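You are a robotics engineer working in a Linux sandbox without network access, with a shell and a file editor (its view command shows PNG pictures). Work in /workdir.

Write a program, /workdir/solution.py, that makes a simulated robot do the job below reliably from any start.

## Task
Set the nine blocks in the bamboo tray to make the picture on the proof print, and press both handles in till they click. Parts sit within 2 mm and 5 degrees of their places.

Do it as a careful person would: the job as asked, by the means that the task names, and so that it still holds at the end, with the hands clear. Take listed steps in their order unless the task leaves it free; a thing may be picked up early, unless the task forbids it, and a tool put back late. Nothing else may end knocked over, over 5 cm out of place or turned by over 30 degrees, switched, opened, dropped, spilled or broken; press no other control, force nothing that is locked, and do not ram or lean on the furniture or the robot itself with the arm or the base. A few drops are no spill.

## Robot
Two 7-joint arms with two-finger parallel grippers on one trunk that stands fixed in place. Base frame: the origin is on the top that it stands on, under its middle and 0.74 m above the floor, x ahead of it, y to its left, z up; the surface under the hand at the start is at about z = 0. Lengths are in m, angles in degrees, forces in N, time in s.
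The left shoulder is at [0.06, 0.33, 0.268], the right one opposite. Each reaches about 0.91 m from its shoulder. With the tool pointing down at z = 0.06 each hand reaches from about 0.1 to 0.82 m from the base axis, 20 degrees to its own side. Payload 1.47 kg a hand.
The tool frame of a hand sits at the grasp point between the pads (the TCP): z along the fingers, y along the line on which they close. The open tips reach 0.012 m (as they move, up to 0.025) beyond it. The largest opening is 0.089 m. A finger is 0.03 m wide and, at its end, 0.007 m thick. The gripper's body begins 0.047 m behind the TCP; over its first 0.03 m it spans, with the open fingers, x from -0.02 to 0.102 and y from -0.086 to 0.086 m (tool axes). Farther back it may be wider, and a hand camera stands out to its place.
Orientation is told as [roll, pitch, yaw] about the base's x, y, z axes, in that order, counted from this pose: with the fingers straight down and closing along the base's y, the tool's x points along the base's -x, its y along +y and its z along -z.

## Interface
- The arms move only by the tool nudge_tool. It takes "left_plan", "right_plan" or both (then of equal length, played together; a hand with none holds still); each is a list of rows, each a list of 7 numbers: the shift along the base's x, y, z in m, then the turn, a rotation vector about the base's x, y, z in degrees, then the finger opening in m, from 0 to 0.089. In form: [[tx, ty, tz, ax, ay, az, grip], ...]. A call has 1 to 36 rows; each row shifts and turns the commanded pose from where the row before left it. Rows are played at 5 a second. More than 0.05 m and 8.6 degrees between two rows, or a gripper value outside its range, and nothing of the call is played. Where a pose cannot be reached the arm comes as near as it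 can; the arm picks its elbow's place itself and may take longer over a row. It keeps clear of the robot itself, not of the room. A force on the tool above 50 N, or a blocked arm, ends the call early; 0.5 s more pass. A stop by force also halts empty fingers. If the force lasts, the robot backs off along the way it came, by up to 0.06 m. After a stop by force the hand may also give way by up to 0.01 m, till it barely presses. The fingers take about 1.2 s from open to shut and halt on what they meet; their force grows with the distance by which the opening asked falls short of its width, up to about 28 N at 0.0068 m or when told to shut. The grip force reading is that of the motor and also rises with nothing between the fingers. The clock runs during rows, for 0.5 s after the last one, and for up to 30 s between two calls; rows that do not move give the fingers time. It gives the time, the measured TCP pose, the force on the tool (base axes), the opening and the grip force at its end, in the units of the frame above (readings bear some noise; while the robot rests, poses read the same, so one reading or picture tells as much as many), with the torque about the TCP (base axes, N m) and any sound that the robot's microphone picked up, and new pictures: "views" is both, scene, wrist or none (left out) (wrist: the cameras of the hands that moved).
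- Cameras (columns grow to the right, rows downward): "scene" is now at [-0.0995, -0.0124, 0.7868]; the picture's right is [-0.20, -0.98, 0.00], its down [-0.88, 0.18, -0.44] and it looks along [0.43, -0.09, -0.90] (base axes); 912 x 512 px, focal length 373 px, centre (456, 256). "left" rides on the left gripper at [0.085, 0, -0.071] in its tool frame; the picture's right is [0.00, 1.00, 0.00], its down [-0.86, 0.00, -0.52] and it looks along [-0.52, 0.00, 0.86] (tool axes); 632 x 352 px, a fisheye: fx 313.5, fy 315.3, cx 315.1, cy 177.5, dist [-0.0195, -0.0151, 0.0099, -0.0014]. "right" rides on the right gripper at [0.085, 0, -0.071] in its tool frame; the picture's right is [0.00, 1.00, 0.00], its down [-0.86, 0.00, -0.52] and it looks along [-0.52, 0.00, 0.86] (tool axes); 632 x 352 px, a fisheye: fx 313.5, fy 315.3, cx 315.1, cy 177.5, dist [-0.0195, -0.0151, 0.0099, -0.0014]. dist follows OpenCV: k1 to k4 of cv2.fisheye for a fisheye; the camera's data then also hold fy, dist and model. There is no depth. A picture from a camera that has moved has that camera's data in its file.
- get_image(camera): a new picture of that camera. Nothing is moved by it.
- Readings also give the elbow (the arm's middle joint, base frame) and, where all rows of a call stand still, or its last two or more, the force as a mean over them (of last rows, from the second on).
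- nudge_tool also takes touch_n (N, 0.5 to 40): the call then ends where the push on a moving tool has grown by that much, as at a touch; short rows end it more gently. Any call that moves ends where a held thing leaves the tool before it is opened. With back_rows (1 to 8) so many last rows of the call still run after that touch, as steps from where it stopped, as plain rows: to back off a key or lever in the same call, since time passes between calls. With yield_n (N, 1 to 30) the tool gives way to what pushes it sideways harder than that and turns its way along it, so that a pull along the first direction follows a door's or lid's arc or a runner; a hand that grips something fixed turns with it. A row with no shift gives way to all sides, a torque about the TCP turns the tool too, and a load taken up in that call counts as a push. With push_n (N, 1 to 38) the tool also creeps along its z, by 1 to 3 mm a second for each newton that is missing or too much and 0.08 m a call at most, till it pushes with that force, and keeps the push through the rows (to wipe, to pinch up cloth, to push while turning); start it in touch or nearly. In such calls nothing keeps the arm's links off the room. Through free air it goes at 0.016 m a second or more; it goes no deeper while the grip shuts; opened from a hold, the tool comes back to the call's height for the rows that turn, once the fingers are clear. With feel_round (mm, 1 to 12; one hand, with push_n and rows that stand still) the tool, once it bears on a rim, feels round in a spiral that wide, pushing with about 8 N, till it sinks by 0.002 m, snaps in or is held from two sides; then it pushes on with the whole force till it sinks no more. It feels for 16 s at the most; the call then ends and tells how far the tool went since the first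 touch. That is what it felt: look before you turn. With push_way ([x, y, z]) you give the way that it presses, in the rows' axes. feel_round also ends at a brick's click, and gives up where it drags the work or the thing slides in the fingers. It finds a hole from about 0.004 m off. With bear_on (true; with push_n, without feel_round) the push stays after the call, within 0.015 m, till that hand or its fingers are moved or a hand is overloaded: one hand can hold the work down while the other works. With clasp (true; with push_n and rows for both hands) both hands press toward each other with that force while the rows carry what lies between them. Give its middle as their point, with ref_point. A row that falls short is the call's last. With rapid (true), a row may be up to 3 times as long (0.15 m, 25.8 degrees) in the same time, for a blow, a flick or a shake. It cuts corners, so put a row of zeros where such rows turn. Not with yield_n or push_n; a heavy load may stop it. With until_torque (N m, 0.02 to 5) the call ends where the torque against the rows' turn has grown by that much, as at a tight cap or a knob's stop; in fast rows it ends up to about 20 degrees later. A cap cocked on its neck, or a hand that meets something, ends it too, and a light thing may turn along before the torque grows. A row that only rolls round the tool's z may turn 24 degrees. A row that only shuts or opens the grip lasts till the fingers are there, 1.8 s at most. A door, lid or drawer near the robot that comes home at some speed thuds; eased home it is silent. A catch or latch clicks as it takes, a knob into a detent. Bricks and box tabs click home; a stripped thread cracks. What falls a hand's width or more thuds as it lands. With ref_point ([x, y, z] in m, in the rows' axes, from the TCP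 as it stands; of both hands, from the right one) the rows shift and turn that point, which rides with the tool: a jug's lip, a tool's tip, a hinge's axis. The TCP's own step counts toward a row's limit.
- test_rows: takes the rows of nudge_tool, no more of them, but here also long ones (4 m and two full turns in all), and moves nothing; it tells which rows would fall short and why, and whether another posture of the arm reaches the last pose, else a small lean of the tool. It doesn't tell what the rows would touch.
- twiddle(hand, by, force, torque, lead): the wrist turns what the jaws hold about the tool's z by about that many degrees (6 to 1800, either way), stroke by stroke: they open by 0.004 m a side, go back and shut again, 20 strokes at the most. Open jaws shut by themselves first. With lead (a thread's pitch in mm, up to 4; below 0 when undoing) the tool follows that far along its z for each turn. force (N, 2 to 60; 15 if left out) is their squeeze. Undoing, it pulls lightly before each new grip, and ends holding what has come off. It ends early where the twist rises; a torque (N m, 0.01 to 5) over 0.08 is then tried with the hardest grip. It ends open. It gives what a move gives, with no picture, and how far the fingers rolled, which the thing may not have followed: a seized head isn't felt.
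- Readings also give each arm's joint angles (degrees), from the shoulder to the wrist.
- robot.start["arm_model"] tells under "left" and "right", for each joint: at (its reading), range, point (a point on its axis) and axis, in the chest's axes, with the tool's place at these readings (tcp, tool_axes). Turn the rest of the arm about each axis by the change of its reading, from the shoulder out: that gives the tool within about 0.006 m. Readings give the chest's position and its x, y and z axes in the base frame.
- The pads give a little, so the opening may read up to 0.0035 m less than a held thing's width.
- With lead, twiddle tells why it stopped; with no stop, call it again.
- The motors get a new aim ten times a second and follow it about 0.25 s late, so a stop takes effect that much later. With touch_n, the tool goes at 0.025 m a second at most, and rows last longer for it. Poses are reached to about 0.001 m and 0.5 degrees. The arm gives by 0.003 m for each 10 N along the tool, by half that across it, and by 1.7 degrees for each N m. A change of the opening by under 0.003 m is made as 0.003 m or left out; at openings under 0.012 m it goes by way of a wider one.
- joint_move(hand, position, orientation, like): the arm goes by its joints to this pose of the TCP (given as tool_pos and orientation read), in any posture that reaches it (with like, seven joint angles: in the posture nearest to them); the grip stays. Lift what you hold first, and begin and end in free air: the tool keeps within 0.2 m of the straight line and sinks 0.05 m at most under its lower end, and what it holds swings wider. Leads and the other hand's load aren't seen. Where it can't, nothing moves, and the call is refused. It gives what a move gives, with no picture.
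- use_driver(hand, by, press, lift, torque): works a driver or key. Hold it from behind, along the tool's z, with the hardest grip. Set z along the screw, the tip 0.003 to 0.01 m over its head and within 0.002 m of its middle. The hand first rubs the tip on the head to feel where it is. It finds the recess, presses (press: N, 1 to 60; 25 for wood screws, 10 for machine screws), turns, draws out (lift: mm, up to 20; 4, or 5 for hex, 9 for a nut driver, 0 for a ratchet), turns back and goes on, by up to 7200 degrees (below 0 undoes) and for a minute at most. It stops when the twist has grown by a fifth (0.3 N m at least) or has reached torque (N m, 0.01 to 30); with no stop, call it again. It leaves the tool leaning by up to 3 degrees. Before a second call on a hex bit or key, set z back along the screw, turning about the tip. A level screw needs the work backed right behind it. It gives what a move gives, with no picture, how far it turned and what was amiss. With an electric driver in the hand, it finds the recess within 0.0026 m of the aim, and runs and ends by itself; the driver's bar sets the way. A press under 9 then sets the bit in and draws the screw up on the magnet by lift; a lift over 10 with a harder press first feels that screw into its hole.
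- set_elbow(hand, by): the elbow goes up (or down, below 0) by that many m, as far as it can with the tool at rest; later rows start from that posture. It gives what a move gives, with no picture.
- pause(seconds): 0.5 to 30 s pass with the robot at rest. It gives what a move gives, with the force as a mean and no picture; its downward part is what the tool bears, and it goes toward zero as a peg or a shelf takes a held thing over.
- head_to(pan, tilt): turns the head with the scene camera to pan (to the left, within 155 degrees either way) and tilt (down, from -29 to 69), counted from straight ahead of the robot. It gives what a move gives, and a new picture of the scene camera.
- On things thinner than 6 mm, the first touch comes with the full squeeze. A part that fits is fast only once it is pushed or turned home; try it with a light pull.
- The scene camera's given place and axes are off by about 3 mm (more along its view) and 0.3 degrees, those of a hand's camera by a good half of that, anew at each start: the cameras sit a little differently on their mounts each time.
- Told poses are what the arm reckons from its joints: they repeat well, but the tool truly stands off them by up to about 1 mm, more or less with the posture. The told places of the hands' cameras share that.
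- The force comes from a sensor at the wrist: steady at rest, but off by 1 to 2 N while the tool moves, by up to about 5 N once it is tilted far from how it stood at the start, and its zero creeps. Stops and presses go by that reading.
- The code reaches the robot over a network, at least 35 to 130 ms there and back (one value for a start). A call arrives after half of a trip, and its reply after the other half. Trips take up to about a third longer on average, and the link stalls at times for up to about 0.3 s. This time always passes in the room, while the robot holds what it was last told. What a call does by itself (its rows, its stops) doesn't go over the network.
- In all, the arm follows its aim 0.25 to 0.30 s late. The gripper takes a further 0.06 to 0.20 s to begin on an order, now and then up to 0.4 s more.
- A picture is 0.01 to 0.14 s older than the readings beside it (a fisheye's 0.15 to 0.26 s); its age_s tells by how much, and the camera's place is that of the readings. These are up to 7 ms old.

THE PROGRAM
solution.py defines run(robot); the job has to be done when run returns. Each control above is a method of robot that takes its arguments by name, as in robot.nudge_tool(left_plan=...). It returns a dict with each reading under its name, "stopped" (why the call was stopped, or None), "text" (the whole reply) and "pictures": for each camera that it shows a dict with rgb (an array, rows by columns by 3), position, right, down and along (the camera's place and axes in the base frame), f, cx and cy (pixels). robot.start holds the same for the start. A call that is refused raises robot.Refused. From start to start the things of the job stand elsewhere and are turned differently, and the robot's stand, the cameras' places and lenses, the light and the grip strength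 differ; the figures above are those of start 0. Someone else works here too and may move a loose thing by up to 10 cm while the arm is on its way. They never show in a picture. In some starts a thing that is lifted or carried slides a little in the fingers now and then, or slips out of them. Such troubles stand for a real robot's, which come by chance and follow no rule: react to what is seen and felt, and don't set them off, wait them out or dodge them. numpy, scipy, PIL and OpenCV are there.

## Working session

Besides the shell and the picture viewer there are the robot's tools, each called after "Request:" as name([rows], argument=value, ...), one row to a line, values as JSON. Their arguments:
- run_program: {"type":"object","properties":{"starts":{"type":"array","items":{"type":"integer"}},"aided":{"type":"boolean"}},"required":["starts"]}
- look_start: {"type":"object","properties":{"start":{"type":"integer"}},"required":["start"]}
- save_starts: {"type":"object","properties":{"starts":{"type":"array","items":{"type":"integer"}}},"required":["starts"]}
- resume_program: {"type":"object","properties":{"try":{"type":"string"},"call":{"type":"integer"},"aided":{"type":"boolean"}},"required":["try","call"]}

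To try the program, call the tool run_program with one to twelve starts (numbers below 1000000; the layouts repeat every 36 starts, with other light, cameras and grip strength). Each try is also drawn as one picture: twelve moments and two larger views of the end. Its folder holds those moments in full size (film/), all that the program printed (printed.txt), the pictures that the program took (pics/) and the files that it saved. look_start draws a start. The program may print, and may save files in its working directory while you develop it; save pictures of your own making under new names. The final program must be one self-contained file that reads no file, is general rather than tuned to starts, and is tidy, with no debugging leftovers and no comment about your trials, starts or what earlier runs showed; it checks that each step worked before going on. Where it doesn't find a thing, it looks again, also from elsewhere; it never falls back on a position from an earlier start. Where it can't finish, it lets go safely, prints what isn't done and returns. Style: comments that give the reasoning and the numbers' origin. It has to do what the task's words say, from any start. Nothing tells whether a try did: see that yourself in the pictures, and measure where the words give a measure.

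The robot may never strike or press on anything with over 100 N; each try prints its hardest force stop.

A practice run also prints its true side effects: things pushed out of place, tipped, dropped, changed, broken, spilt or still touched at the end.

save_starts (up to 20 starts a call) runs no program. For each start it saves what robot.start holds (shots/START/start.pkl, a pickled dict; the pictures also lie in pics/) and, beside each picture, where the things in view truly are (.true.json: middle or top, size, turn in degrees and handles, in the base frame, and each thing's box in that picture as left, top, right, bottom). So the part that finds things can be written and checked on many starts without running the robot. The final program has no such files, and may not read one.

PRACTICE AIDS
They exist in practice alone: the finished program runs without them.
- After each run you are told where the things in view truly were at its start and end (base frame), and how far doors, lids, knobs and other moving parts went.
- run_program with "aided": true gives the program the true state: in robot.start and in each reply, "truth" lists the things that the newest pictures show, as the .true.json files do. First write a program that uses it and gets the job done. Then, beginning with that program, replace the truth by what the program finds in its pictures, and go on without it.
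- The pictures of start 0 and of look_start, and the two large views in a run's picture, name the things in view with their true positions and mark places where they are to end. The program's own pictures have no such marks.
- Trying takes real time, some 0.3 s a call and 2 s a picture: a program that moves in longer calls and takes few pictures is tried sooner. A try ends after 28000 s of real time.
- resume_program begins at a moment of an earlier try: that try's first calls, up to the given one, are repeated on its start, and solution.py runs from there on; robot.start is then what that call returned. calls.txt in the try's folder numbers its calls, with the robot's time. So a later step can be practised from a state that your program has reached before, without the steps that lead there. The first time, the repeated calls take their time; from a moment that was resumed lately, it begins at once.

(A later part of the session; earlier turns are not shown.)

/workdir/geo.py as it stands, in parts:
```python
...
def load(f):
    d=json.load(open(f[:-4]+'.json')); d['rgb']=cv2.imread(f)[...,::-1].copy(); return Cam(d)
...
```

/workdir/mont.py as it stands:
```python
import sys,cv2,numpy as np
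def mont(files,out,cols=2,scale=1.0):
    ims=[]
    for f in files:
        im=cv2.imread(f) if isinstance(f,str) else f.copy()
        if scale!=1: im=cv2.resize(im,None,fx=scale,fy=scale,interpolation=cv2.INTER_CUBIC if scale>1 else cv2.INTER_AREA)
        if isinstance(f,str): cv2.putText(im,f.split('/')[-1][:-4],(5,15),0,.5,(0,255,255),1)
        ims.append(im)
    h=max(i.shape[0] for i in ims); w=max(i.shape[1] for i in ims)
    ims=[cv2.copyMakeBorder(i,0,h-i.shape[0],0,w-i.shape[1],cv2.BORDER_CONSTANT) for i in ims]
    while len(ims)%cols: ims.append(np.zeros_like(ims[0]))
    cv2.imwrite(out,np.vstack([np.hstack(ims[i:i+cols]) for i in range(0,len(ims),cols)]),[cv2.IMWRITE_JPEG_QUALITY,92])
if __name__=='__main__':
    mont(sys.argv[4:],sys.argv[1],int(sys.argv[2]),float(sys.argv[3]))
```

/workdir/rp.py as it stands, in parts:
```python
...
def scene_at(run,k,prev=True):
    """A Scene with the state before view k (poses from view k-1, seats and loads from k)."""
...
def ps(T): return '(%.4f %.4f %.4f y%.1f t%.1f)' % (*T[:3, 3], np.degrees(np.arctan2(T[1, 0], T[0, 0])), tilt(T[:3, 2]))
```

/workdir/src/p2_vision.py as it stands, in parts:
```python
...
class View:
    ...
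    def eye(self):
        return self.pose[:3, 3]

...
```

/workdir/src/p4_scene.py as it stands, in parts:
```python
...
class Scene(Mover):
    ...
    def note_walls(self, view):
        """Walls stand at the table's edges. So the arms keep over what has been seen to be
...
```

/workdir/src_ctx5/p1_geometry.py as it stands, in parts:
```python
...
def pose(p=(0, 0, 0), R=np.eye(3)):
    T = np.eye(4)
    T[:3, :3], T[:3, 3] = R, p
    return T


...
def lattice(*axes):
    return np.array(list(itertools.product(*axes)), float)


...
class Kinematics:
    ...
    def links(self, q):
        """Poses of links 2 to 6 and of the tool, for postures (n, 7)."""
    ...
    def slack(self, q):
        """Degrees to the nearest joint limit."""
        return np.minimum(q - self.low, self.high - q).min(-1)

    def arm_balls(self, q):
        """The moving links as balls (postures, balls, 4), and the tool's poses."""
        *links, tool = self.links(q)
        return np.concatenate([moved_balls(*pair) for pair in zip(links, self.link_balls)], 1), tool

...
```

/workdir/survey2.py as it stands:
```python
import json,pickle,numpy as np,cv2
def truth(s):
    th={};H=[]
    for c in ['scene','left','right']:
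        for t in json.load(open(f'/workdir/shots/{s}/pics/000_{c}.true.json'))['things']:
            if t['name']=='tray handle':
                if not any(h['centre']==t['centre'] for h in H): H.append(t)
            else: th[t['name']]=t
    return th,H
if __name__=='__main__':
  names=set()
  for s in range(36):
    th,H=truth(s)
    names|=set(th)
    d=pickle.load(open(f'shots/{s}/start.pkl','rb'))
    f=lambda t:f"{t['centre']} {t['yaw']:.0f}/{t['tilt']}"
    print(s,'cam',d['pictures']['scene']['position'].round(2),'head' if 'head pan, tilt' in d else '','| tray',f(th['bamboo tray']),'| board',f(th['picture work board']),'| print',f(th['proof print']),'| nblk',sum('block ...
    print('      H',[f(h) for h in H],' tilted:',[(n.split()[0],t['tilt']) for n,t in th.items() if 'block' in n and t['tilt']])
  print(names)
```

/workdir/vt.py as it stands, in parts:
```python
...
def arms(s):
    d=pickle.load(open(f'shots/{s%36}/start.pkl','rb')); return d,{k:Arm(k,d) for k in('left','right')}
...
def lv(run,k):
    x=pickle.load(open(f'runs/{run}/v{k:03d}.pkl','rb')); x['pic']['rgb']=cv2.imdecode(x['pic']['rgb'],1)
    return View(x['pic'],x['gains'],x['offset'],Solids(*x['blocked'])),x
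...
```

View /workdir/tmp/a.jpg

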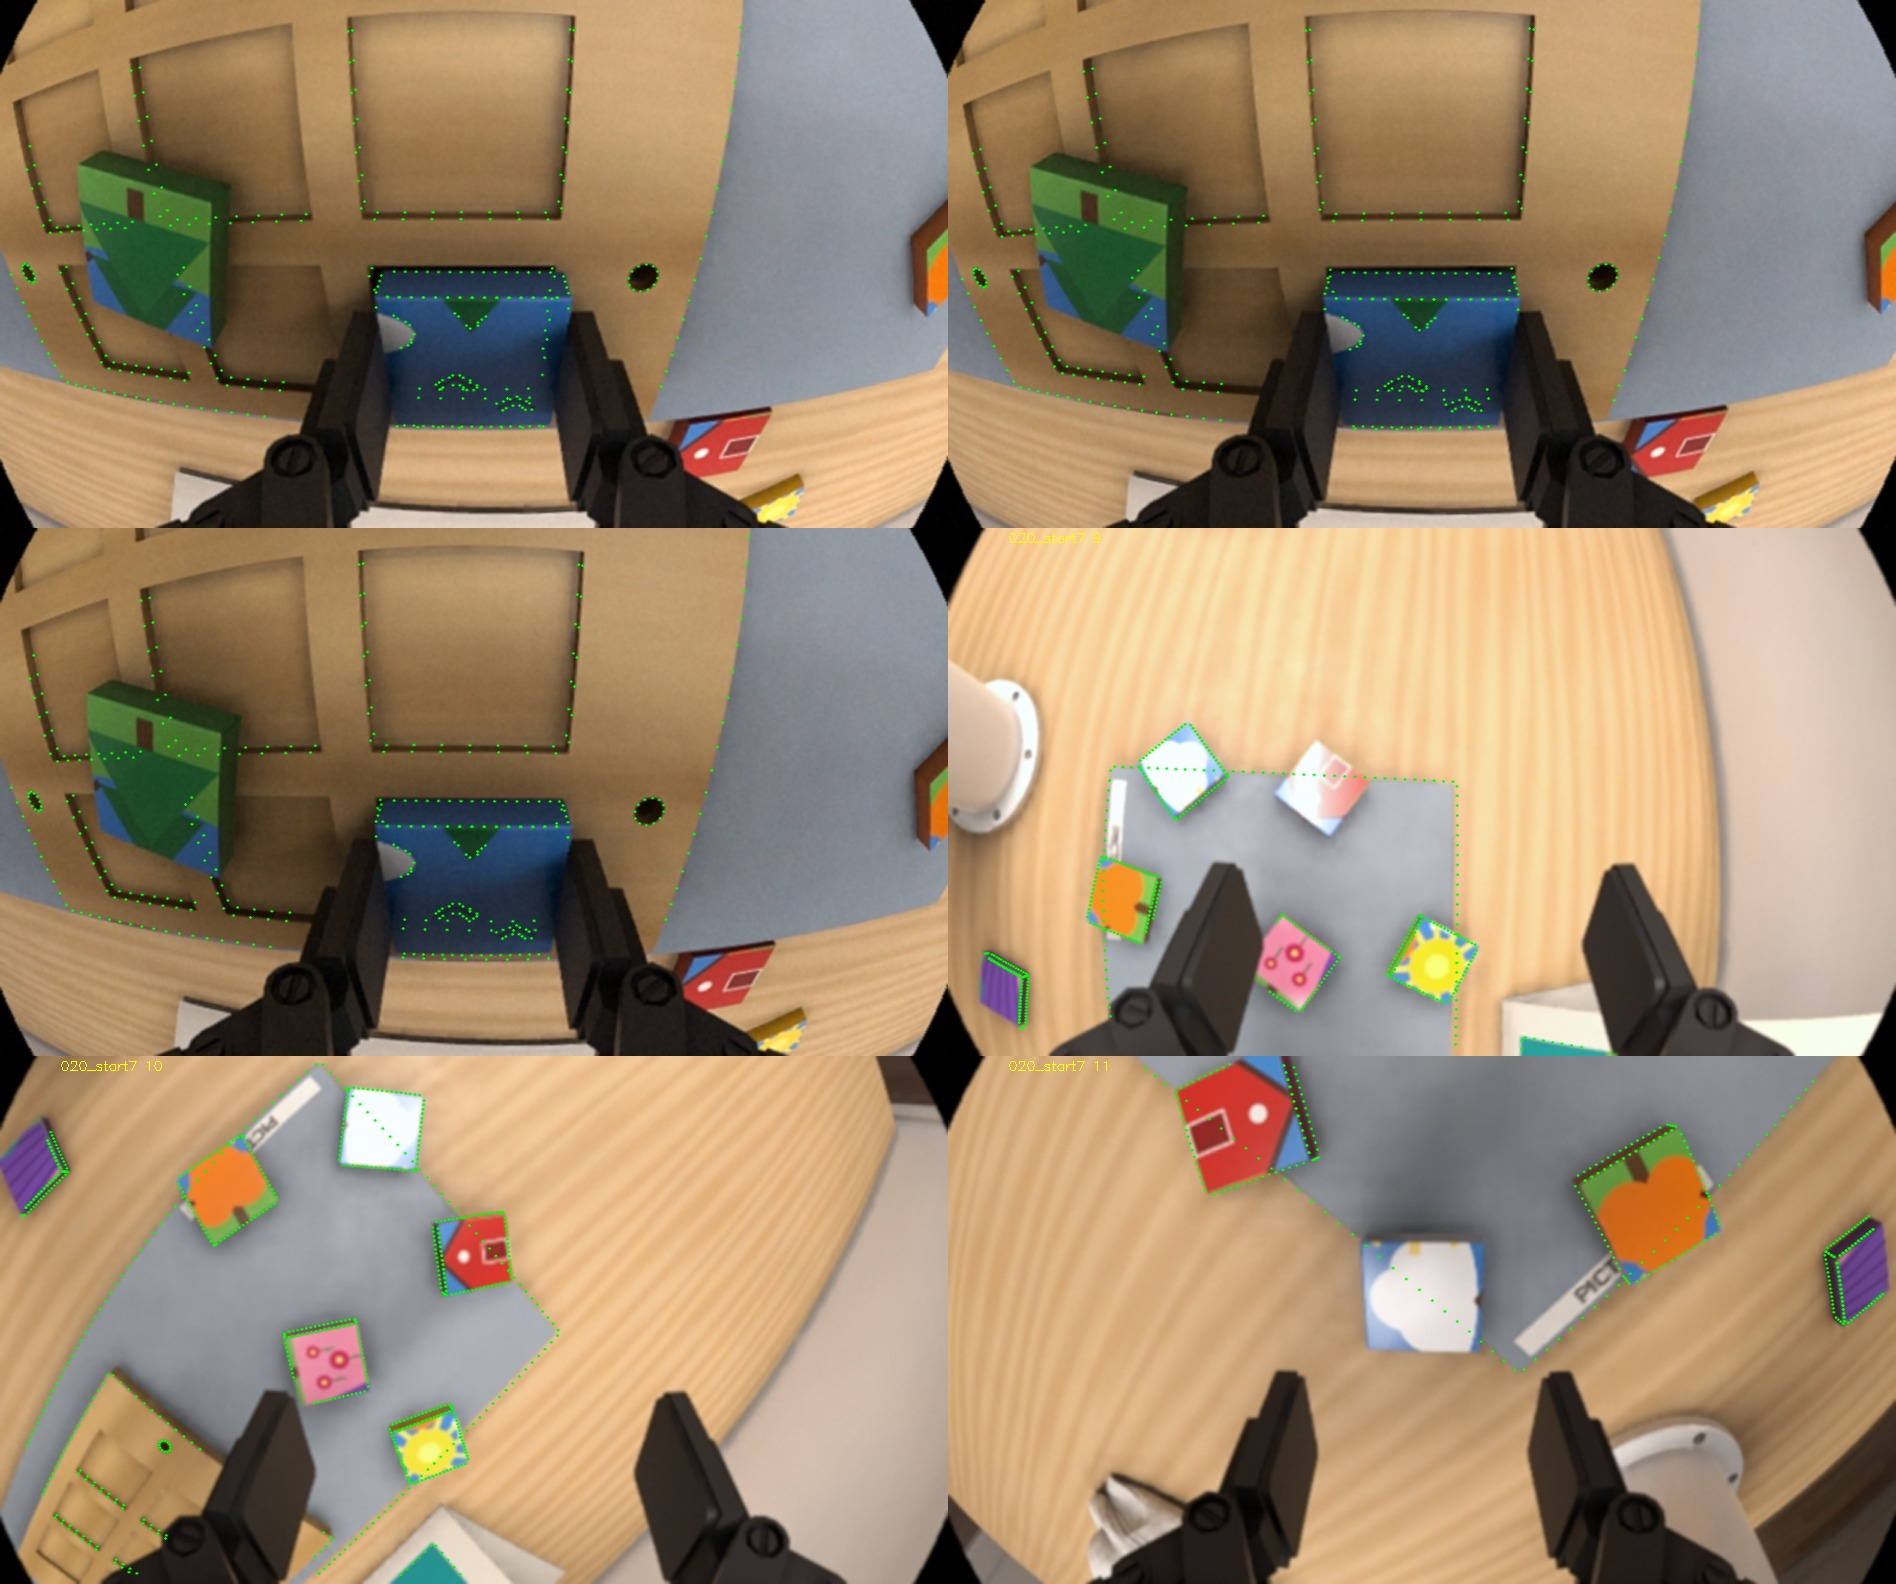

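```bash
cd /workdir; cat > tmp/t24.py <<'E'
import sys; sys.path.insert(0,'/workdir')
from vt import *
d,A=arms(0); print(A['right'].low,A['right'].high,A['left'].low,A['left'].high)
R=[]
for f in sorted(glob.glob('runs/*/jm.pkl')):
    for h,a,like,got,st,dt in pickle.load(open(f,'rb')):
        arm=A[h]; like=np.array(like); L=arm.links(like); 
        dq=np.abs(np.subtract(got,like)).max() if got is not None else -1
        R.append((f.split('/')[1],h,a,like,got,st,dt,dq,L[2][0,:3,3],L[3][0,:3,3],L[-1][0],arm.slack(like)))
print(len(R)); dq=np.array([r[7] for r in R]); print(np.histogram(dq,[-2,0,1,2,4,8,15,20,30,200]))
for r in sorted(R,key=lambda r:-r[7]):
    if r[7]>7 or r[7]<0: print(r[0][4:],r[1][0],'%5.1f'%r[7],np.round(r[3]).astype(int),'got' ,np.round(r[4]).astype(int) if r[4] is not None else np.round(r[2]).astype(int),'elb',r[8].round(2),'wr',r[9].round(2),'tcp',r[10][:3,3].round(2),'sl %.0f'%r[11],str(r[5])[:12] if r[5] else '')
pickle.dump(R,open('tmp/jm_all.pkl','wb'))
E
python3 tmp/t24.py
```

```text
[-175. -116. -175.   -3. -175.  -95. -175.] [175. 118. 175. 181. 175. 178. 175.] [-175. -116. -175.   -3. -175.  -95. -175.] [175. 118. 175. 181. 175. 178. 175.]
1656
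(array([ 18, 592, 464, 419, 119,  27,   4,   4,   9]), array([ -2,   0,   1,   2,   4,   8,  15,  20,  30, 200]))
start2 r  54.5 [111 -85 -22 118 -36 141 -10] got [ 57 -62 -25 124 -24 113 -56] elb [ 0.18 -0.59  0.34] wr [ 0.26 -0.44  0.65] tcp [ 0.27 -0.36  0.4 ] sl 31 
start6 r  53.3 [-74  56 111 144 -56  69  70] got [-61  58 105 135 -60  71  16] elb [ 0.17 -0.54  0.45] wr [ 0.34 -0.24  0.39] tcp [ 0.38 -0.15  0.16] sl 37 stopped (rig
start2 r  53.0 [108 -82 -37 128  21  77  75] got [ 55 -46 -32 122  57 112  40] elb [ 0.18 -0.59  0.35] wr [ 0.3  -0.36  0.58] tcp [ 0.15 -0.15  0.57] sl 34 
start34 r  47.0 [ 105  -83  -24  119  -36  137 -106] got [  58  -62  -26  124  -24  113 -145] elb [ 0.15 -0.6   0.35] wr [ 0.25 -0.43  0.65] tcp [ 0.27 -0.36  0.4 ] sl 33 
start1 r  45.3 [ 20   2  30 135   1  43 -50] got [ 36   4  18 132   1  43  -4] elb [ 0.1  -0.29  0.56] wr [ 0.29 -0.06  0.37] tcp [0.33 0.01 0.12] sl 46 stopped (rig
start1 r  38.7 [102 -79 -38 128  21  74  70] got [ 63 -52 -35 124  52  98  42] elb [ 0.15 -0.6   0.36] wr [ 0.3  -0.37  0.58] tcp [ 0.18 -0.14  0.57] sl 37 
start9 r  31.3 [ 114  -86  -21  118  -36  143 -142] got [  83  -73  -27  122  -32  125 -170] elb [ 0.2  -0.59  0.34] wr [ 0.26 -0.44  0.65] tcp [ 0.27 -0.36  0.4 ] sl 30 
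start9 r  31.3 [ 114  -86  -21  118  -36  143 -142] got [  83  -73  -27  122  -32  125 -170] elb [ 0.2  -0.59  0.34] wr [ 0.26 -0.44  0.65] tcp [ 0.27 -0.36  0.4 ] sl 30 
start34 r  30.0 [-88 -53  58 125 -52  22  38] got [-61 -28  49 122 -82  47  52] elb [ 0.1  -0.11  0.47] wr [ 0.38 -0.31  0.53] tcp [ 0.55 -0.5   0.53] sl 56 
start34 l  27.0 [ 48 -92  29 139  13 115  62] got [ 74 -78  28 140   4 110  87] elb [-0.16  0.53  0.3 ] wr [-0.13  0.29  0.56] tcp [0.01 0.22 0.35] sl 24 
start2 r  24.0 [106 -79 -51 137  77  14  72] got [ 88 -58 -51 136  94  38  68] elb [ 0.18 -0.59  0.36] wr [ 0.33 -0.31  0.5 ] tcp [ 0.41 -0.07  0.56] sl 37 
start1 r  23.2 [ 64  -1 -35 137 -14  51 -50] got [ 41  -1 -12 137 -13  51 -50] elb [ 0.1  -0.31  0.56] wr [ 0.36 -0.16  0.37] tcp [ 0.41 -0.17  0.12] sl 44 
start1 r  20.8 [103 -77 -51 137  78  12  69] got [ 88 -59 -52 136  93  33  65] elb [ 0.16 -0.59  0.36] wr [ 0.33 -0.31  0.5 ] tcp [ 0.43 -0.08  0.55] sl 39 
start6 r  19.3 [149 -50 -86 133 123 -66   6] got [130 -48 -84 135 126 -64   5] elb [ 0.28 -0.4   0.46] wr [ 0.31 -0.06  0.36] tcp [ 0.32 -0.14  0.11] sl 26 stopped (rig
start1 r  18.6 [ 56   0 -22 134  -2  48 -53] got [ 37   0  -3 134  -2  48 -53] elb [ 0.1  -0.3   0.56] wr [ 0.35 -0.13  0.38] tcp [ 0.41 -0.1   0.13] sl 47 
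start1 r  16.5 [ 89   1 -58 138   1  42 122] got [ 73   0 -41 138   0  42 122] elb [ 0.11 -0.3   0.56] wr [ 0.35 -0.15  0.36] tcp [ 0.42 -0.11  0.11] sl 43 
start1 r  16.0 [ 55   1   4 117  -6  62  14] got [ 39   1  20 117  -6  62  14] elb [ 0.09 -0.28  0.56] wr [0.26 0.01 0.47] tcp [0.32 0.07 0.22] sl 64 
start5 r  14.9 [-103   70  153  122  -31  122 -130] got [-118   64  154  124  -26  115 -142] elb [ 0.03 -0.59  0.41] wr [ 0.22 -0.42  0.65] tcp [ 0.27 -0.36  0.4 ] sl 22 
start1 r  13.8 [  96   -2  -52  139   -2   43 -134] got [  82   -2  -39  139   -1   43 -135] elb [ 0.1  -0.31  0.56] wr [ 0.31 -0.1   0.36] tcp [ 0.36 -0.05  0.11] sl 41 
start1 r  13.5 [  95   -2  -52  139   -2   43 -134] got [  82   -2  -39  139   -1   43 -135] elb [ 0.1  -0.31  0.56] wr [ 0.31 -0.11  0.36] tcp [ 0.36 -0.05  0.11] sl 41 
start1 r  13.4 [ 60   1   4 136  -7  49 -15] got [ 74   2 -10 136  -7  49 -15] elb [ 0.09 -0.28  0.56] wr [ 0.21 -0.02  0.36] tcp [0.25 0.02 0.11] sl 45 
start2 r  12.9 [  63   -1  -89  144 -142  -53  109] got [  50    0  -76  144 -141  -53  108] elb [ 0.1  -0.36  0.56] wr [ 0.34 -0.47  0.33] tcp [ 0.32 -0.28  0.15] sl 33 
start34 l  12.4 [ 49 -85  32 141  13 108   7] got [ 62 -78  30 142   8 105  18] elb [-0.15  0.53  0.34] wr [-0.1   0.26  0.55] tcp [0.03 0.19 0.34] sl 31 
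start19 r  11.9 [-66  86 159 118 -36 143  38] got [-78  82 156 119 -36 136  26] elb [ 0.2  -0.59  0.34] wr [ 0.26 -0.44  0.65] tcp [ 0.27 -0.36  0.4 ] sl 16 
start4 r  11.7 [  20   -3    8  141    1   42 -154] got [  31   -3   -4  141   -1   42 -153] elb [ 0.09 -0.31  0.56] wr [ 0.35 -0.18  0.36] tcp [ 0.41 -0.15  0.11] sl 21 
start9 l  11.7 [ 71  -4 -30 132 150 -51  43] got [ 60  -4 -19 132 151 -51  42] elb [0.09 0.32 0.56] wr [0.33 0.1  0.41] tcp [0.36 0.22 0.18] sl 25 
start4 r  11.6 [ 14   1  32 137  -1  42  46] got [ 26   1  21 137  -1  42  46] elb [ 0.1  -0.29  0.56] wr [ 0.3  -0.08  0.36] tcp [ 0.35 -0.03  0.11] sl 44 
start4 r  11.3 [-31   2  21 136  -1  42 -42] got [-20   2  10 136   0  42 -42] elb [ 0.12 -0.34  0.56] wr [ 0.4  -0.39  0.36] tcp [ 0.48 -0.4   0.11] sl 45 
start6 r  11.2 [-82  64 138 132  21  62  98] got [-93  57 141 131  32  66  89] elb [ 0.13 -0.57  0.43] wr [ 0.3  -0.29  0.56] tcp [ 0.23 -0.05  0.51] sl 37 
start34 l  10.3 [  21    4  -15  134 -155  -50  -63] got [  11    4   -4  134 -156  -50  -62] elb [0.13 0.32 0.56] wr [0.42 0.29 0.36] tcp [0.32 0.2  0.13] sl 20 
start5 r  10.1 [-93  74 139 140  53  37  85] got [-101   67  139  139   63   46   79] elb [ 0.08 -0.6   0.39] wr [ 0.28 -0.35  0.53] tcp [ 0.32 -0.1   0.6 ] sl 36 
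start11 l  10.0 [ 61   3 -25 124 159 -51 -73] got [ 71   3 -35 124 160 -51 -74] elb [0.11 0.29 0.56] wr [0.37 0.1  0.42] tcp [0.38 0.21 0.18] sl 16 
start1 r   9.9 [ 29  -1  14 140   1  41 134] got [ 19  -1  24 140   1  42 134] elb [ 0.09 -0.3   0.56] wr [ 0.3  -0.1   0.36] tcp [ 0.36 -0.05  0.11] sl 41 
start6 r   9.5 [   6    3    7  134 -158  -80   50] got [  15    3   -2  134 -158  -80   49] elb [ 0.12 -0.32  0.56] wr [ 0.41 -0.25  0.36] tcp [ 0.2  -0.2   0.22] sl 15 
start4 r   9.1 [ 31   3   4 135   0  42  34] got [ 40   2  -5 135   0  42  34] elb [ 0.11 -0.29  0.56] wr [ 0.35 -0.13  0.36] tcp [ 0.41 -0.08  0.11] sl 46 
start5 l   9.1 [-56 -45 103 113  39  62  37] got [-50 -45  94 120  40  63  33] elb [-0.02  0.12  0.47] wr [ 0.25 -0.08  0.37] tcp [ 0.35 -0.09  0.13] sl 68 stopped (lef
start9 r   9.0 [ 81   7  -8 129   2  44 -78] got [ 72   7   1 130   0  44 -77] elb [ 0.08 -0.24  0.55] wr [0.17 0.03 0.36] tcp [0.19 0.11 0.11] sl 52 
start1 r   8.9 [  70  -47  -66  153   71  -15 -124] got [  68  -45  -66  155   62  -14 -115] elb [ 0.04 -0.53  0.49] wr [ 0.32 -0.36  0.37] tcp [ 0.52 -0.34  0.2 ] sl 28 
start1 r   8.9 [  96   -2  -53  139   -2   43 -134] got [  87   -2  -44  139   -2   42 -134] elb [ 0.1  -0.31  0.56] wr [ 0.31 -0.1   0.36] tcp [ 0.36 -0.05  0.11] sl 41 
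start2 r   8.6 [ 111   49 -138  131  -34   61   85] got [ 120   44 -142  130  -41   65   90] elb [ 0.02 -0.14  0.49] wr [ 0.32 -0.32  0.55] tcp [ 0.37 -0.56  0.48] sl 37 
start34 r   8.6 [110 -89 -47 111 -44 118 -78] got [102 -80 -52 112 -38 111 -85] elb [ 0.2  -0.59  0.31] wr [ 0.42 -0.45  0.54] tcp [ 0.4  -0.3   0.34] sl 27 
start7 l   8.2 [ 62  -2 -23 129 147 -53  -4] got [ 54  -2 -15 130 147 -53  -4] elb [0.1  0.31 0.56] wr [0.34 0.11 0.42] tcp [0.38 0.24 0.2 ] sl 28 
start1 r   8.1 [126  -2 -77 135  -3  45 -51] got [118  -1 -69 135  -2  45 -52] elb [ 0.1  -0.3   0.56] wr [ 0.29 -0.07  0.38] tcp [ 0.34 -0.01  0.13] sl 46 
start34 r   8.1 [ 85   7 -20 126 -61  44 110] got [ 77   7 -12 126 -62  45 110] elb [ 0.09 -0.25  0.55] wr [0.22 0.03 0.38] tcp [0.38 0.1  0.19] sl 55 
start34 r   7.9 [ 48  -3  -8 140  17  48 142] got [ 40  -3   0 140  18  48 141] elb [ 0.09 -0.31  0.56] wr [ 0.31 -0.12  0.37] tcp [ 0.33 -0.05  0.12] sl 33 
start9 r   7.7 [ 17  -3  24 139  20  64  30] got [ 24  -3  16 140  19  64  30] elb [ 0.08 -0.3   0.56] wr [ 0.31 -0.11  0.37] tcp [ 0.27 -0.07  0.12] sl 42 
start1 l   7.6 [  56    7   13  122  -18   64 -124] got [  48    7   21  122  -19   64 -123] elb [0.1  0.25 0.55] wr [ 0.21 -0.04  0.4 ] tcp [ 0.27 -0.05  0.15] sl 51 
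start4 r   7.5 [ 53  -3 -26 141  -2  42 -62] got [ 46  -3 -18 141  -1  42 -63] elb [ 0.1  -0.32  0.56] wr [ 0.35 -0.18  0.36] tcp [ 0.41 -0.15  0.11] sl 40 
start9 r   7.4 [ 75   7  -9 130  18  47  -8] got [ 67   7  -2 130  17  46  -6] elb [ 0.09 -0.25  0.55] wr [0.22 0.01 0.35] tcp [0.21 0.09 0.11] sl 51 
start9 r   7.1 [ 77   8 -35 108   2  73  86] got [ 70   8 -28 108   1  73  87] elb [ 0.11 -0.26  0.55] wr [ 0.37 -0.03  0.48] tcp [ 0.41 -0.01  0.22] sl 73 
start5 r   7.0 [-96   4 128 133  -9  49 -57] got [-89   4 121 132 -11  49 -56] elb [ 0.1  -0.32  0.56] wr [ 0.36 -0.15  0.4 ] tcp [ 0.44 -0.11  0.16] sl 47 
start1 l  -1.0 [-34 -52  90 120  52  81 -42] got [-43 -38 102 122  46  58 -56] elb [-0.1   0.16  0.45] wr [ 0.16 -0.07  0.39] tcp [ 0.2  -0.08  0.13] sl 61 it found no 
start11 l  -1.0 [  -4  -42   57  161 -139  -55  114] got [-25 -48  37 144 -62  24 131] elb [-0.11  0.27  0.51] wr [0.17 0.14 0.35] tcp [0.1  0.17 0.11] sl 20 it found no 
start11 r  -1.0 [ 46 -44 -59 159 147 -53 -70] got [ 39 -48 -38 142  68  29 -94] elb [-0.04 -0.49  0.5 ] wr [ 0.28 -0.41  0.36] tcp [ 0.21 -0.39  0.11] sl 22 it found no 
start19 r  -1.0 [-39 -82  59 170  51  95 -46] got [-53 -55  20 126  17 107   9] elb [-0.13 -0.12  0.34] wr [ 0.2  -0.23  0.36] tcp [ 0.22 -0.28  0.11] sl 11 it found no 
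start2 r  -1.0 [ 29 -37  35 175 130  17 -50] got [ 47 -36  18 169  74  34  20] elb [-0.08 -0.37  0.53] wr [ 0.13 -0.19  0.32] tcp [ 0.27 -0.09  0.12] sl 6 it found no 
start34 l  -1.0 [-34 -52  89 120  53  81 -42] got [-29 -47  89 128  68  66 -31] elb [-0.1   0.16  0.45] wr [ 0.16 -0.07  0.39] tcp [ 0.2  -0.08  0.13] sl 61 it found no 
start4 r  -1.0 [-35 -64  53 171  50  68  10] got [-30 -33  82 142  42  53 -70] elb [-0.12 -0.15  0.42] wr [ 0.21 -0.26  0.35] tcp [ 0.28 -0.29  0.11] sl 10 it found no 
start4 r  -1.0 [ -7 -50  70 169 125  40 -30] got [ 21 -48  50 160  38  60 -17] elb [-0.14 -0.26  0.47] wr [ 0.15 -0.16  0.3 ] tcp [ 0.3  -0.05  0.12] sl 12 it found no 
start4 l  -1.0 [   7  -72   72  163  107   48 -150] got [-22 -61  46 145  61  74 -71] elb [-0.22  0.31  0.37] wr [0.07 0.11 0.33] tcp [ 0.21 -0.04  0.18] sl 18 it found no 
start5 r  -1.0 [-93 104 116 169 -67 108 -14] got [-76  96 113 164 -69 102  -1] elb [ 0.09 -0.62  0.22] wr [ 0.24 -0.33  0.36] tcp [ 0.26 -0.26  0.11] sl 12 it found no 
start5 l  -1.0 [  3 -62  68 163 107  45  18] got [-25 -57  44 144  61  74  13] elb [-0.19  0.29  0.42] wr [0.1  0.12 0.34] tcp [ 0.25 -0.03  0.18] sl 18 it found no 
start5 r  -1.0 [-96  99 116 169 -66 104  74] got [-73 103 114 164 -71 109  91] elb [ 0.08 -0.63  0.24] wr [ 0.23 -0.33  0.36] tcp [ 0.26 -0.26  0.11] sl 12 it found no 
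start6 l  -1.0 [  10  -63   70  163  106   40 -154] got [ 18 -58  41 151  65  59 -67] elb [-0.2   0.32  0.42] wr [0.07 0.11 0.33] tcp [ 0.21 -0.04  0.18] sl 18 it found no 
start6 l  -1.0 [   7  -73   72  163  107   49 -150] got [   4  -60   34  145   51   75 -121] elb [-0.22  0.31  0.37] wr [0.07 0.11 0.33] tcp [ 0.21 -0.04  0.18] sl 18 it found no 
start7 l  -1.0 [-11 -48   2 127   1 102 -10] got [ -7 -42  31 142 -69  24   0] elb [-0.12  0.29  0.5 ] wr [0.2  0.35 0.65] tcp [0.27 0.36 0.4 ] sl 54 it found no 
start7 r  -1.0 [ -6 -51  82 161 130  33 -22] got [  8 -48  66 160  83  44 -19] elb [-0.15 -0.25  0.46] wr [ 0.11 -0.1   0.29] tcp [0.27 0.01 0.12] sl 20 it found no 
start7 r  -1.0 [-14 -46  75 158  43   1  12] got [ -6 -47  80 160 130  30 -25] elb [-0.12 -0.23  0.48] wr [ 0.16 -0.1   0.32] tcp [ 0.39 -0.03  0.23] sl 23 it found no 
start9 l  -1.0 [  10  -63   70  163  106   40 -154] got [ 12 -56  30 144  49  71 -74] elb [-0.2   0.32  0.42] wr [0.07 0.11 0.33] tcp [ 0.21 -0.04  0.18] sl 18 it found no 
```

```bash
cd /workdir; cat > tmp/t25.py <<'E'
import sys; sys.path.insert(0,'/workdir')
from vt import *
d,A=arms(0)
R=pickle.load(open('tmp/jm_all.pkl','rb'))
for r in sorted(R,key=lambda r:-abs(r[8][1]))[:60]:
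    B=A[r[1]].arm_balls(r[3])[0][0]; e=(np.abs(B[:,1])+B[:,3]).max()
    g=A[r[1]].links(np.array(r[4]))[2][0,:3,3] if r[4] is not None else np.zeros(3)
    print(r[0][4:],r[1][0],'%5.1f'%r[7],np.round(r[3]).astype(int),'elb',r[8].round(2),'got',g.round(2),'ext %.2f'%e,'wr',r[9].round(2),'tcp',r[10][:3,3].round(2),'dt %.1f'%r[6],str(r[5])[:12] if r[5] else '')
E
python3 tmp/t25.py; grep -B8 -A6 -i "stopped on its way" runs/019_start24/log.txt | cut -c1-250 | head -60; grep -c POSTURE runs/019_start24/log.txt
```

```text
start5 r  -1.0 [-96  99 116 169 -66 104  74] elb [ 0.08 -0.63  0.24] got [0. 0. 0.] ext 0.68 wr [ 0.23 -0.33  0.36] tcp [ 0.26 -0.26  0.11] dt 0.0 it found no 
start5 r   1.0 [-110   86   82  152  -33   60  -58] elb [ 0.01 -0.62  0.28] got [ 0.01 -0.62  0.29] ext 0.68 wr [ 0.31 -0.45  0.23] tcp [ 0.34 -0.22  0.13] dt 2.4 
start5 r  -1.0 [-93 104 116 169 -67 108 -14] elb [ 0.09 -0.62  0.22] got [0. 0. 0.] ext 0.68 wr [ 0.24 -0.33  0.36] tcp [ 0.26 -0.26  0.11] dt 0.0 it found no 
start34 r   4.0 [ 73 -84 -71 152 -60  67 -30] elb [ 0.02 -0.62  0.31] got [ 0.02 -0.62  0.34] ext 0.68 wr [ 0.31 -0.42  0.36] tcp [ 0.41 -0.27  0.18] dt 1.4 
start34 r   1.1 [  96  -91  -63  144  -47  148 -150] elb [ 0.14 -0.62  0.29] got [ 0.14 -0.62  0.29] ext 0.67 wr [ 0.35 -0.36  0.41] tcp [ 0.23 -0.43  0.19] dt 3.3 
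start5 r   1.7 [-95  78 113 160 -64  87  66] elb [ 0.08 -0.62  0.35] got [ 0.08 -0.61  0.36] ext 0.68 wr [ 0.29 -0.33  0.36] tcp [ 0.31 -0.26  0.11] dt 2.2 
start5 r   1.1 [-107   78  117  137  -31   90   18] elb [ 0.02 -0.61  0.35] got [ 0.02 -0.61  0.36] ext 0.70 wr [ 0.33 -0.48  0.44] tcp [ 0.35 -0.31  0.24] dt 9.9 
start34 r   3.4 [ 98 -86 -81 156 -69  46 -22] elb [ 0.15 -0.61  0.3 ] got [ 0.15 -0.61  0.31] ext 0.67 wr [ 0.32 -0.3   0.31] tcp [ 0.36 -0.08  0.19] dt 2.2 
start34 r   2.0 [ 98 -84 -77 141 -43  68 -30] elb [ 0.15 -0.61  0.31] got [ 0.15 -0.61  0.3 ] ext 0.66 wr [ 0.39 -0.36  0.35] tcp [ 0.38 -0.15  0.19] dt 8.1 
start5 r   1.1 [-97  72 111 148 -46  64  10] elb [ 0.08 -0.61  0.37] got [ 0.08 -0.61  0.38] ext 0.68 wr [ 0.34 -0.37  0.38] tcp [ 0.38 -0.21  0.19] dt 2.2 
start34 r   3.8 [100 -84 -59 171 -58  88 -78] elb [ 0.16 -0.61  0.33] got [ 0.14 -0.61  0.35] ext 0.66 wr [ 0.2  -0.26  0.36] tcp [ 0.2  -0.18  0.11] dt 1.4 
start5 r   2.8 [ -95   69   98  167  -33   45 -158] elb [ 0.09 -0.61  0.38] got [ 0.09 -0.61  0.37] ext 0.68 wr [ 0.27 -0.32  0.29] tcp [ 0.25 -0.11  0.13] dt 1.9 
start5 r   2.4 [-88  74 114 140 140 -69  90] elb [ 0.12 -0.6   0.37] got [ 0.11 -0.6   0.38] ext 0.67 wr [ 0.37 -0.36  0.42] tcp [ 0.3  -0.28  0.18] dt 3.4 
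start6 r   0.5 [-92  74 130 138 -50 104   3] elb [ 0.09 -0.6   0.38] got [ 0.09 -0.6   0.39] ext 0.67 wr [ 0.32 -0.36  0.5 ] tcp [ 0.36 -0.31  0.25] dt 2.8 
start5 r   1.0 [-74  91 134 150 -47 111  -6] elb [ 0.18 -0.6   0.3 ] got [ 0.17 -0.6   0.3 ] ext 0.66 wr [ 0.27 -0.31  0.47] tcp [ 0.27 -0.23  0.23] dt 2.1 
start6 r   1.2 [-83  76 108 154 -68  85 -90] elb [ 0.14 -0.6   0.36] got [ 0.14 -0.6   0.36] ext 0.67 wr [ 0.32 -0.3   0.35] tcp [ 0.34 -0.22  0.11] dt 2.6 
start5 r  10.1 [-93  74 139 140  53  37  85] elb [ 0.08 -0.6   0.39] got [ 0.04 -0.58  0.42] ext 0.67 wr [ 0.28 -0.35  0.53] tcp [ 0.32 -0.1   0.6 ] dt 3.0 
start5 r   2.3 [-74  92 136 150 -51 115  82] elb [ 0.18 -0.6   0.3 ] got [ 0.17 -0.6   0.31] ext 0.66 wr [ 0.27 -0.31  0.48] tcp [ 0.28 -0.25  0.23] dt 2.2 
start34 r   1.8 [  87  -75  -27  121  -33  127 -122] elb [ 0.07 -0.6   0.39] got [ 0.06 -0.6   0.39] ext 0.66 wr [ 0.23 -0.42  0.65] tcp [ 0.27 -0.36  0.4 ] dt 1.4 
start34 r   2.2 [ 105  -83  -24  119  -36  137 -106] elb [ 0.15 -0.6   0.35] got [ 0.14 -0.6   0.36] ext 0.65 wr [ 0.25 -0.43  0.65] tcp [ 0.27 -0.36  0.4 ] dt 3.3 
start34 r   2.2 [ 105  -83  -24  119  -36  137 -106] elb [ 0.15 -0.6   0.35] got [ 0.14 -0.6   0.36] ext 0.65 wr [ 0.25 -0.43  0.65] tcp [ 0.27 -0.36  0.4 ] dt 5.1 
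start34 r  47.0 [ 105  -83  -24  119  -36  137 -106] elb [ 0.15 -0.6   0.35] got [-0.05 -0.54  0.45] ext 0.65 wr [ 0.25 -0.43  0.65] tcp [ 0.27 -0.36  0.4 ] dt 2.0 
start34 r   3.0 [ 75 -72 -48 148 -41  95 -38] elb [ 0.03 -0.6   0.39] got [ 0.02 -0.59  0.41] ext 0.68 wr [ 0.28 -0.37  0.47] tcp [ 0.31 -0.3   0.23] dt 5.3 
start19 r   1.5 [-95  71 134 117 -31 107  77] elb [ 0.07 -0.6   0.4 ] got [ 0.07 -0.6   0.4 ] ext 0.68 wr [ 0.33 -0.47  0.59] tcp [ 0.37 -0.33  0.37] dt 2.9 
start1 r  38.7 [102 -79 -38 128  21  74  70] elb [ 0.15 -0.6   0.36] got [-0.   -0.53  0.48] ext 0.65 wr [ 0.3  -0.37  0.58] tcp [ 0.18 -0.14  0.57] dt 2.1 
start34 r   2.6 [ 91 -72 -52 173 -50  76 -86] elb [ 0.1  -0.6   0.39] got [ 0.09 -0.59  0.4 ] ext 0.66 wr [ 0.19 -0.26  0.36] tcp [ 0.2  -0.18  0.11] dt 1.4 
start5 r   0.3 [-94  69 121 148 -43  80  14] elb [ 0.09 -0.6   0.4 ] got [ 0.09 -0.6   0.4 ] ext 0.67 wr [ 0.32 -0.34  0.43] tcp [ 0.34 -0.22  0.2 ] dt 1.9 
start34 r   1.7 [ 107  -92  -73  105  -51   94 -102] elb [ 0.19 -0.6   0.27] got [ 0.2  -0.59  0.27] ext 0.67 wr [ 0.51 -0.49  0.38] tcp [ 0.53 -0.3   0.2 ] dt 1.3 
start5 r   0.8 [ -94   66  101  150  -41   62 -106] elb [ 0.09 -0.6   0.4 ] got [ 0.09 -0.6   0.39] ext 0.68 wr [ 0.34 -0.36  0.33] tcp [ 0.35 -0.2   0.13] dt 1.9 
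start6 r   1.4 [-99  72 153 122 -32 124  98] elb [ 0.04 -0.6   0.4 ] got [ 0.04 -0.59  0.4 ] ext 0.67 wr [ 0.22 -0.42  0.65] tcp [ 0.27 -0.36  0.4 ] dt 2.1 
start19 l   1.6 [-87  68 103 140 127 -68  10] elb [0.12 0.59 0.39] got [0.12 0.59 0.4 ] ext 0.67 wr [0.39 0.36 0.37] tcp [0.33 0.34 0.12] dt 1.7 
start9 l   1.2 [  68  -74  -41  151  -29   91 -134] elb [-0.01  0.59  0.39] got [-0.01  0.59  0.39] ext 0.68 wr [0.25 0.37 0.49] tcp [0.28 0.27 0.25] dt 1.5 
start9 r   1.1 [ 110  -85  -22  118  -36  140 -146] elb [ 0.18 -0.59  0.34] got [ 0.17 -0.59  0.34] ext 0.65 wr [ 0.26 -0.43  0.65] tcp [ 0.27 -0.36  0.4 ] dt 1.5 
start1 r  20.8 [103 -77 -51 137  78  12  69] elb [ 0.16 -0.59  0.36] got [ 0.09 -0.57  0.45] ext 0.65 wr [ 0.33 -0.31  0.5 ] tcp [ 0.43 -0.08  0.55] dt 2.7 
start34 r   0.8 [ 95 -72  -2 164  -1  88 -86] elb [ 0.08 -0.59  0.41] got [ 0.08 -0.59  0.41] ext 0.65 wr [ 0.06 -0.25  0.47] tcp [ 0.05 -0.17  0.23] dt 1.9 
start34 r   8.6 [110 -89 -47 111 -44 118 -78] elb [ 0.2  -0.59  0.31] got [ 0.16 -0.6   0.35] ext 0.65 wr [ 0.42 -0.45  0.54] tcp [ 0.4  -0.3   0.34] dt 1.7 
start2 r  53.0 [108 -82 -37 128  21  77  75] elb [ 0.18 -0.59  0.35] got [-0.02 -0.49  0.5 ] ext 0.65 wr [ 0.3  -0.36  0.58] tcp [ 0.15 -0.15  0.57] dt 2.3 
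start2 r  54.5 [111 -85 -22 118 -36 141 -10] elb [ 0.18 -0.59  0.34] got [-0.05 -0.54  0.45] ext 0.65 wr [ 0.26 -0.44  0.65] tcp [ 0.27 -0.36  0.4 ] dt 2.0 
start1 r   2.6 [ 105  -79  -54  143  -51   96 -106] elb [ 0.17 -0.59  0.35] got [ 0.16 -0.59  0.37] ext 0.64 wr [ 0.32 -0.29  0.46] tcp [ 0.33 -0.19  0.22] dt 2.1 
start5 r   0.2 [-92  66 122 167 -54  74 -14] elb [ 0.09 -0.59  0.41] got [ 0.09 -0.59  0.41] ext 0.67 wr [ 0.24 -0.27  0.36] tcp [ 0.26 -0.2   0.11] dt 1.4 
start5 r   0.3 [-103   70  153  122  -31  122   50] elb [ 0.03 -0.59  0.41] got [ 0.03 -0.59  0.41] ext 0.66 wr [ 0.22 -0.42  0.65] tcp [ 0.27 -0.36  0.4 ] dt 3.2 
start5 r  14.9 [-103   70  153  122  -31  122 -130] elb [ 0.03 -0.59  0.41] got [-0.03 -0.56  0.44] ext 0.66 wr [ 0.22 -0.42  0.65] tcp [ 0.27 -0.36  0.4 ] dt 2.1 
start2 r  24.0 [106 -79 -51 137  77  14  72] elb [ 0.18 -0.59  0.36] got [ 0.09 -0.56  0.45] ext 0.64 wr [ 0.33 -0.31  0.5 ] tcp [ 0.41 -0.07  0.56] dt 2.7 
start34 r   2.8 [ 96 -68 -69 116 -58 108 -94] elb [ 0.13 -0.59  0.4 ] got [ 0.13 -0.58  0.41] ext 0.67 wr [ 0.44 -0.44  0.48] tcp [ 0.46 -0.41  0.22] dt 1.3 
start5 r   1.0 [-104   70  153  123  -30  121   94] elb [ 0.02 -0.59  0.41] got [ 0.02 -0.59  0.41] ext 0.66 wr [ 0.22 -0.42  0.65] tcp [ 0.27 -0.36  0.4 ] dt 3.5 
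start5 r   0.7 [-103   64  116  162  -58   73  -30] elb [ 0.05 -0.59  0.42] got [ 0.05 -0.59  0.42] ext 0.67 wr [ 0.28 -0.33  0.36] tcp [ 0.32 -0.26  0.11] dt 1.3 
start5 r   1.0 [-93  63 104 134 -49  79 -54] elb [ 0.1  -0.59  0.41] got [ 0.1  -0.58  0.42] ext 0.67 wr [ 0.4  -0.41  0.4 ] tcp [ 0.43 -0.32  0.16] dt 1.7 
start5 r   1.1 [-93  63 104 134 -49  79 -54] elb [ 0.1  -0.59  0.41] got [ 0.1  -0.58  0.42] ext 0.67 wr [ 0.4  -0.41  0.4 ] tcp [ 0.43 -0.32  0.16] dt 3.8 
start9 r  31.3 [ 114  -86  -21  118  -36  143 -142] elb [ 0.2  -0.59  0.34] got [ 0.05 -0.6   0.4 ] ext 0.64 wr [ 0.26 -0.44  0.65] tcp [ 0.27 -0.36  0.4 ] dt 2.5 
start9 r  31.3 [ 114  -86  -21  118  -36  143 -142] elb [ 0.2  -0.59  0.34] got [ 0.05 -0.6   0.4 ] ext 0.64 wr [ 0.26 -0.44  0.65] tcp [ 0.27 -0.36  0.4 ] dt 1.7 
start19 r  11.9 [-66  86 159 118 -36 143  38] elb [ 0.2  -0.59  0.34] got [ 0.14 -0.6   0.36] ext 0.64 wr [ 0.26 -0.44  0.65] tcp [ 0.27 -0.36  0.4 ] dt 1.3 
start34 r   0.3 [103 -73 -49 155 -44  86 -98] elb [ 0.16 -0.59  0.39] got [ 0.16 -0.58  0.39] ext 0.64 wr [ 0.25 -0.25  0.44] tcp [ 0.25 -0.16  0.2 ] dt 1.9 
start5 r   0.7 [-98  66 136 135 -53  91 -47] elb [ 0.06 -0.58  0.42] got [ 0.07 -0.59  0.42] ext 0.66 wr [ 0.3  -0.36  0.54] tcp [ 0.42 -0.3   0.32] dt 2.9 
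start5 r   1.7 [-73  76 127 152  12  53 -36] elb [ 0.18 -0.58  0.37] got [ 0.19 -0.58  0.36] ext 0.64 wr [ 0.27 -0.25  0.44] tcp [ 0.16 -0.03  0.39] dt 4.1 
start5 r   1.1 [-90  63 111 153 -73  62  77] elb [ 0.11 -0.58  0.42] got [ 0.11 -0.58  0.42] ext 0.66 wr [ 0.32 -0.3   0.36] tcp [ 0.41 -0.21  0.14] dt 1.5 
start19 r   0.6 [-70  80 114 109 -37 100  27] elb [ 0.2  -0.58  0.34] got [ 0.2  -0.58  0.34] ext 0.64 wr [ 0.48 -0.41  0.47] tcp [ 0.45 -0.24  0.28] dt 1.7 
start5 r   0.2 [-74  75 128 152  10  56  52] elb [ 0.18 -0.58  0.38] got [ 0.18 -0.58  0.38] ext 0.64 wr [ 0.27 -0.25  0.44] tcp [ 0.15 -0.03  0.37] dt 3.9 
start6 r   3.1 [ 96 -69 -24 162 -14  83  -2] elb [ 0.11 -0.58  0.42] got [ 0.09 -0.58  0.43] ext 0.64 wr [ 0.15 -0.24  0.46] tcp [ 0.11 -0.15  0.22] dt 6.8 
start34 r   3.3 [116 -87 -20 117 -36 144 -50] elb [ 0.21 -0.58  0.33] got [ 0.19 -0.59  0.34] ext 0.64 wr [ 0.26 -0.44  0.65] tcp [ 0.27 -0.36  0.4 ] dt 1.8 
start5 r   1.3 [-113   60   98  137  -63   73  -62] elb [ 0.01 -0.58  0.42] got [ 0.01 -0.58  0.43] ext 0.70 wr [ 0.35 -0.51  0.36] tcp [ 0.42 -0.48  0.11] dt 1.4 
 726.7   HANDOVER from right
 732.2   REFUSED 535 joint_move it found no way there; nothing moved {'position': array([ 0.214, -0.042,  0.182]), 'orientation': array([-45.1,   0.2,  24.7]), 'like': array([   8.521,  -64.73 ,   70.581,  162.531,  106.345,   42.158, -154.   ])} fro
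 732.2   TROUBLE joint_move was refused: it found no way there; nothing moved
 741.3 view 80 call 539 left eye [ 0.115 -0.033  0.231] 0.1s
 741.3   in hand change [-0.   1.5 -0.6  0.  -0.   0. ] err 0.6 -2.1 -2.0 yaw 0.0 tilt 45 tray (0.3307 -0.0004 0.0259 y-13.5 t0.2)
 741.3   close_on left handle 2 (0.2606 -0.1011 0.1080 y115.0 t45.1) err 0.6 -2.1 -2.0 yaw 0.0 tilt 45 cost 0 yaw 0 lean 0 at [-0.     0.019  0.033] open 0.030
 754.2   TROUBLE the right arm came out in another posture
 759.4   CALL 547 joint_move [] stopped (right hand): the arm was blocked (upper arm on something outside); the commanded pose is now the meas [0.2337, -0.0873, 0.1318] [0.1959, -0.2846, 0.4177]
 759.4   TROUBLE the right arm stopped on its way: stopped (right hand): the arm was blocked (upper arm on something outside); the commanded pose is now the measured one
 765.0   handed; width 0.0139 F [-0.4  0.8  0.3]
 773.7 view 81 call 557 left eye [ 0.411 -0.127  0.209] 0.1s
 781.7   touch z 0.0803 off [ 0.2 -0.4 -0.1 -0.1 -0.1  0.4] F [-0.7  0.6  0.9] True
 791.2 view 82 call 568 right eye [ 0.56  -0.122  0.224] 0.1s
 792.5 view 83 call 570 left eye [ 0.409 -0.128  0.149] 0.2s
 792.5   in hand change [ 0.1 -0.   1.2 -0.  -0.7  0.1] err 0.3 0.6 -3.1 yaw -0.2 tilt 0 tray (0.3307 -0.0003 0.0251 y-13.5 t0.3)
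--
 802.3   PRESS (0.4362 -0.0256 0.0386 y166.6 t0.2) err 0.2 0.4 -3.4 yaw -0.4 tilt 0
 810.5   CALL 581 nudge_tool ['heard: snap'] stopped in row 13 (left hand): the force on the tool changed by as much as was asked; the commanded pose now l [0.4372, -0.0262, 0.0878] [0.495, -0.1301, 0.1355]
 810.5   SEAT handle 2 err -0.2 0.4 -2.1 yaw -0.5 tilt 0
 811.5 == INSPECT
 816.1   REFUSED 585 joint_move it found no way there; nothing moved {'position': array([ 0.27, -0.36,  0.4 ]), 'orientation': array([  -0.,   -0., -135.]), 'like': array([-76.478, -62.857,  26.084, 124.101,  25.35 , 113.956, -98.   ])} from [-73.1, 
 816.1   TROUBLE joint_move was refused: it found no way there; nothing moved
 825.2 view 84 call 589 left eye [ 0.398 -0.081  0.276] 0.2s
 828.3 view 85 call 592 left eye [ 0.419 -0.019  0.27 ] 0.1s MOVED 8 board(0.3070 -0.2875 0.0210 y-90.3 t0.0)
 831.4 END views 85 real 1097 {'tray is not where it was': 1, 'joint_move was refused: it fou': 3, 'right arm came out in another ': 1, 'right arm stopped on its way: ': 1}
0
```

```bash
cd /workdir; cat > tmp/t26.py <<'E'
import sys; sys.path.insert(0,'/workdir')
from rp import *
for run in sys.argv[1:]:
    s,v,x,N=scene_at(run,9,False)
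    s.table=lattice((0, .45), (-.47, .47))
    n=len(glob.glob(f'runs/{run}/v*.pkl'))
    for k in range(n):
        v,x=lv(run,k)
        if v.eye[2]>.25:
            s.note_walls(v)
        if k in (9,n-1):
            w=[(T@pose(-.5*X)) for T,h in s.walls.boxes]
            print(run,k,[ps(T)[1:14]+ps(T)[21:28] for T in w],'board',ps(s.board.pose@pose(-.29*X)))
E
python3 tmp/t26.py 019_start24 020_start2 020_start34 020_start9 020_start5 020_start11; sed -n '540,550p' runs/019_start24/calls.txt
```

```text
019_start24 9 ['0.2500 -0.6420 y-90.', '0.7353 0.0000 y0.0 t', '0.0883 0.9036 y105.0'] board (0.3114 -0.0016 0.0210 y-90.0 t0.0)
019_start24 85 ['0.2500 -0.6420 y-90.', '0.7353 0.0000 y0.0 t', '0.0883 0.9036 y105.0'] board (0.3114 -0.0016 0.0210 y-90.0 t0.0)
020_start2 9 ['0.1432 -0.6980 y-105', '0.7304 0.0000 y0.0 t', '0.1322 0.7396 y105.0'] board (0.3143 -0.1280 0.0210 y-90.2 t0.0)
020_start2 87 ['0.1432 -0.6980 y-105', '0.7304 0.0000 y0.0 t', '0.1322 0.7396 y105.0'] board (0.3143 -0.1280 0.0210 y-90.2 t0.0)
020_start34 9 ['0.1441 -0.6950 y-105', '0.7330 0.0000 y0.0 t', '0.1722 0.5903 y105.0'] board (0.3125 -0.1165 0.0210 y-91.6 t0.0)
020_start34 213 ['0.2500 -0.7420 y-90.', '0.7342 0.0000 y0.0 t', '0.1308 0.8606 y102.0'] board (0.3125 -0.1165 0.0210 y-91.6 t0.0)
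020_start9 9 ['0.2500 -0.6880 y-90.', '0.6788 0.0000 y0.0 t', '0.1271 0.7586 y105.0'] board (0.2608 -0.0467 0.0210 y-89.8 t0.0)
020_start9 83 ['0.2500 -0.6910 y-90.', '0.6804 0.0000 y0.0 t', '0.1271 0.7586 y105.0'] board (0.2608 -0.0467 0.0210 y-89.8 t0.0)
020_start5 9 ['0.1166 -0.7980 y-105', '0.7321 0.0000 y0.0 t', '0.2889 0.6167 y83.0 '] board (0.3096 -0.1997 0.0210 y-90.1 t0.0)
020_start5 96 ['0.1166 -0.7980 y-105', '0.7321 0.0000 y0.0 t', '0.1489 0.6772 y105.0'] board (0.3096 -0.1997 0.0210 y-90.1 t0.0)
020_start11 9 ['0.2500 -0.6420 y-90.', '0.7326 0.0000 y0.0 t', '0.0912 0.8925 y105.0'] board (0.3103 -0.0010 0.0210 y-89.9 t0.0)
020_start11 73 ['0.2500 -0.6420 y-90.', '0.7326 0.0000 y0.0 t', '0.0912 0.8925 y105.0'] board (0.3103 -0.0010 0.0210 y-89.9 t0.0)
540 746.4 s nudge_tool
541 747.6 s nudge_tool
542 751.0 s nudge_tool
543 754.2 s joint_move
544 756.4 s joint_move
545 759.4 s joint_move
546 760.9 s joint_move
547 762.2 s joint_move
548 763.6 s joint_move
549 765.0 s joint_move
550 767.5 s joint_move
```

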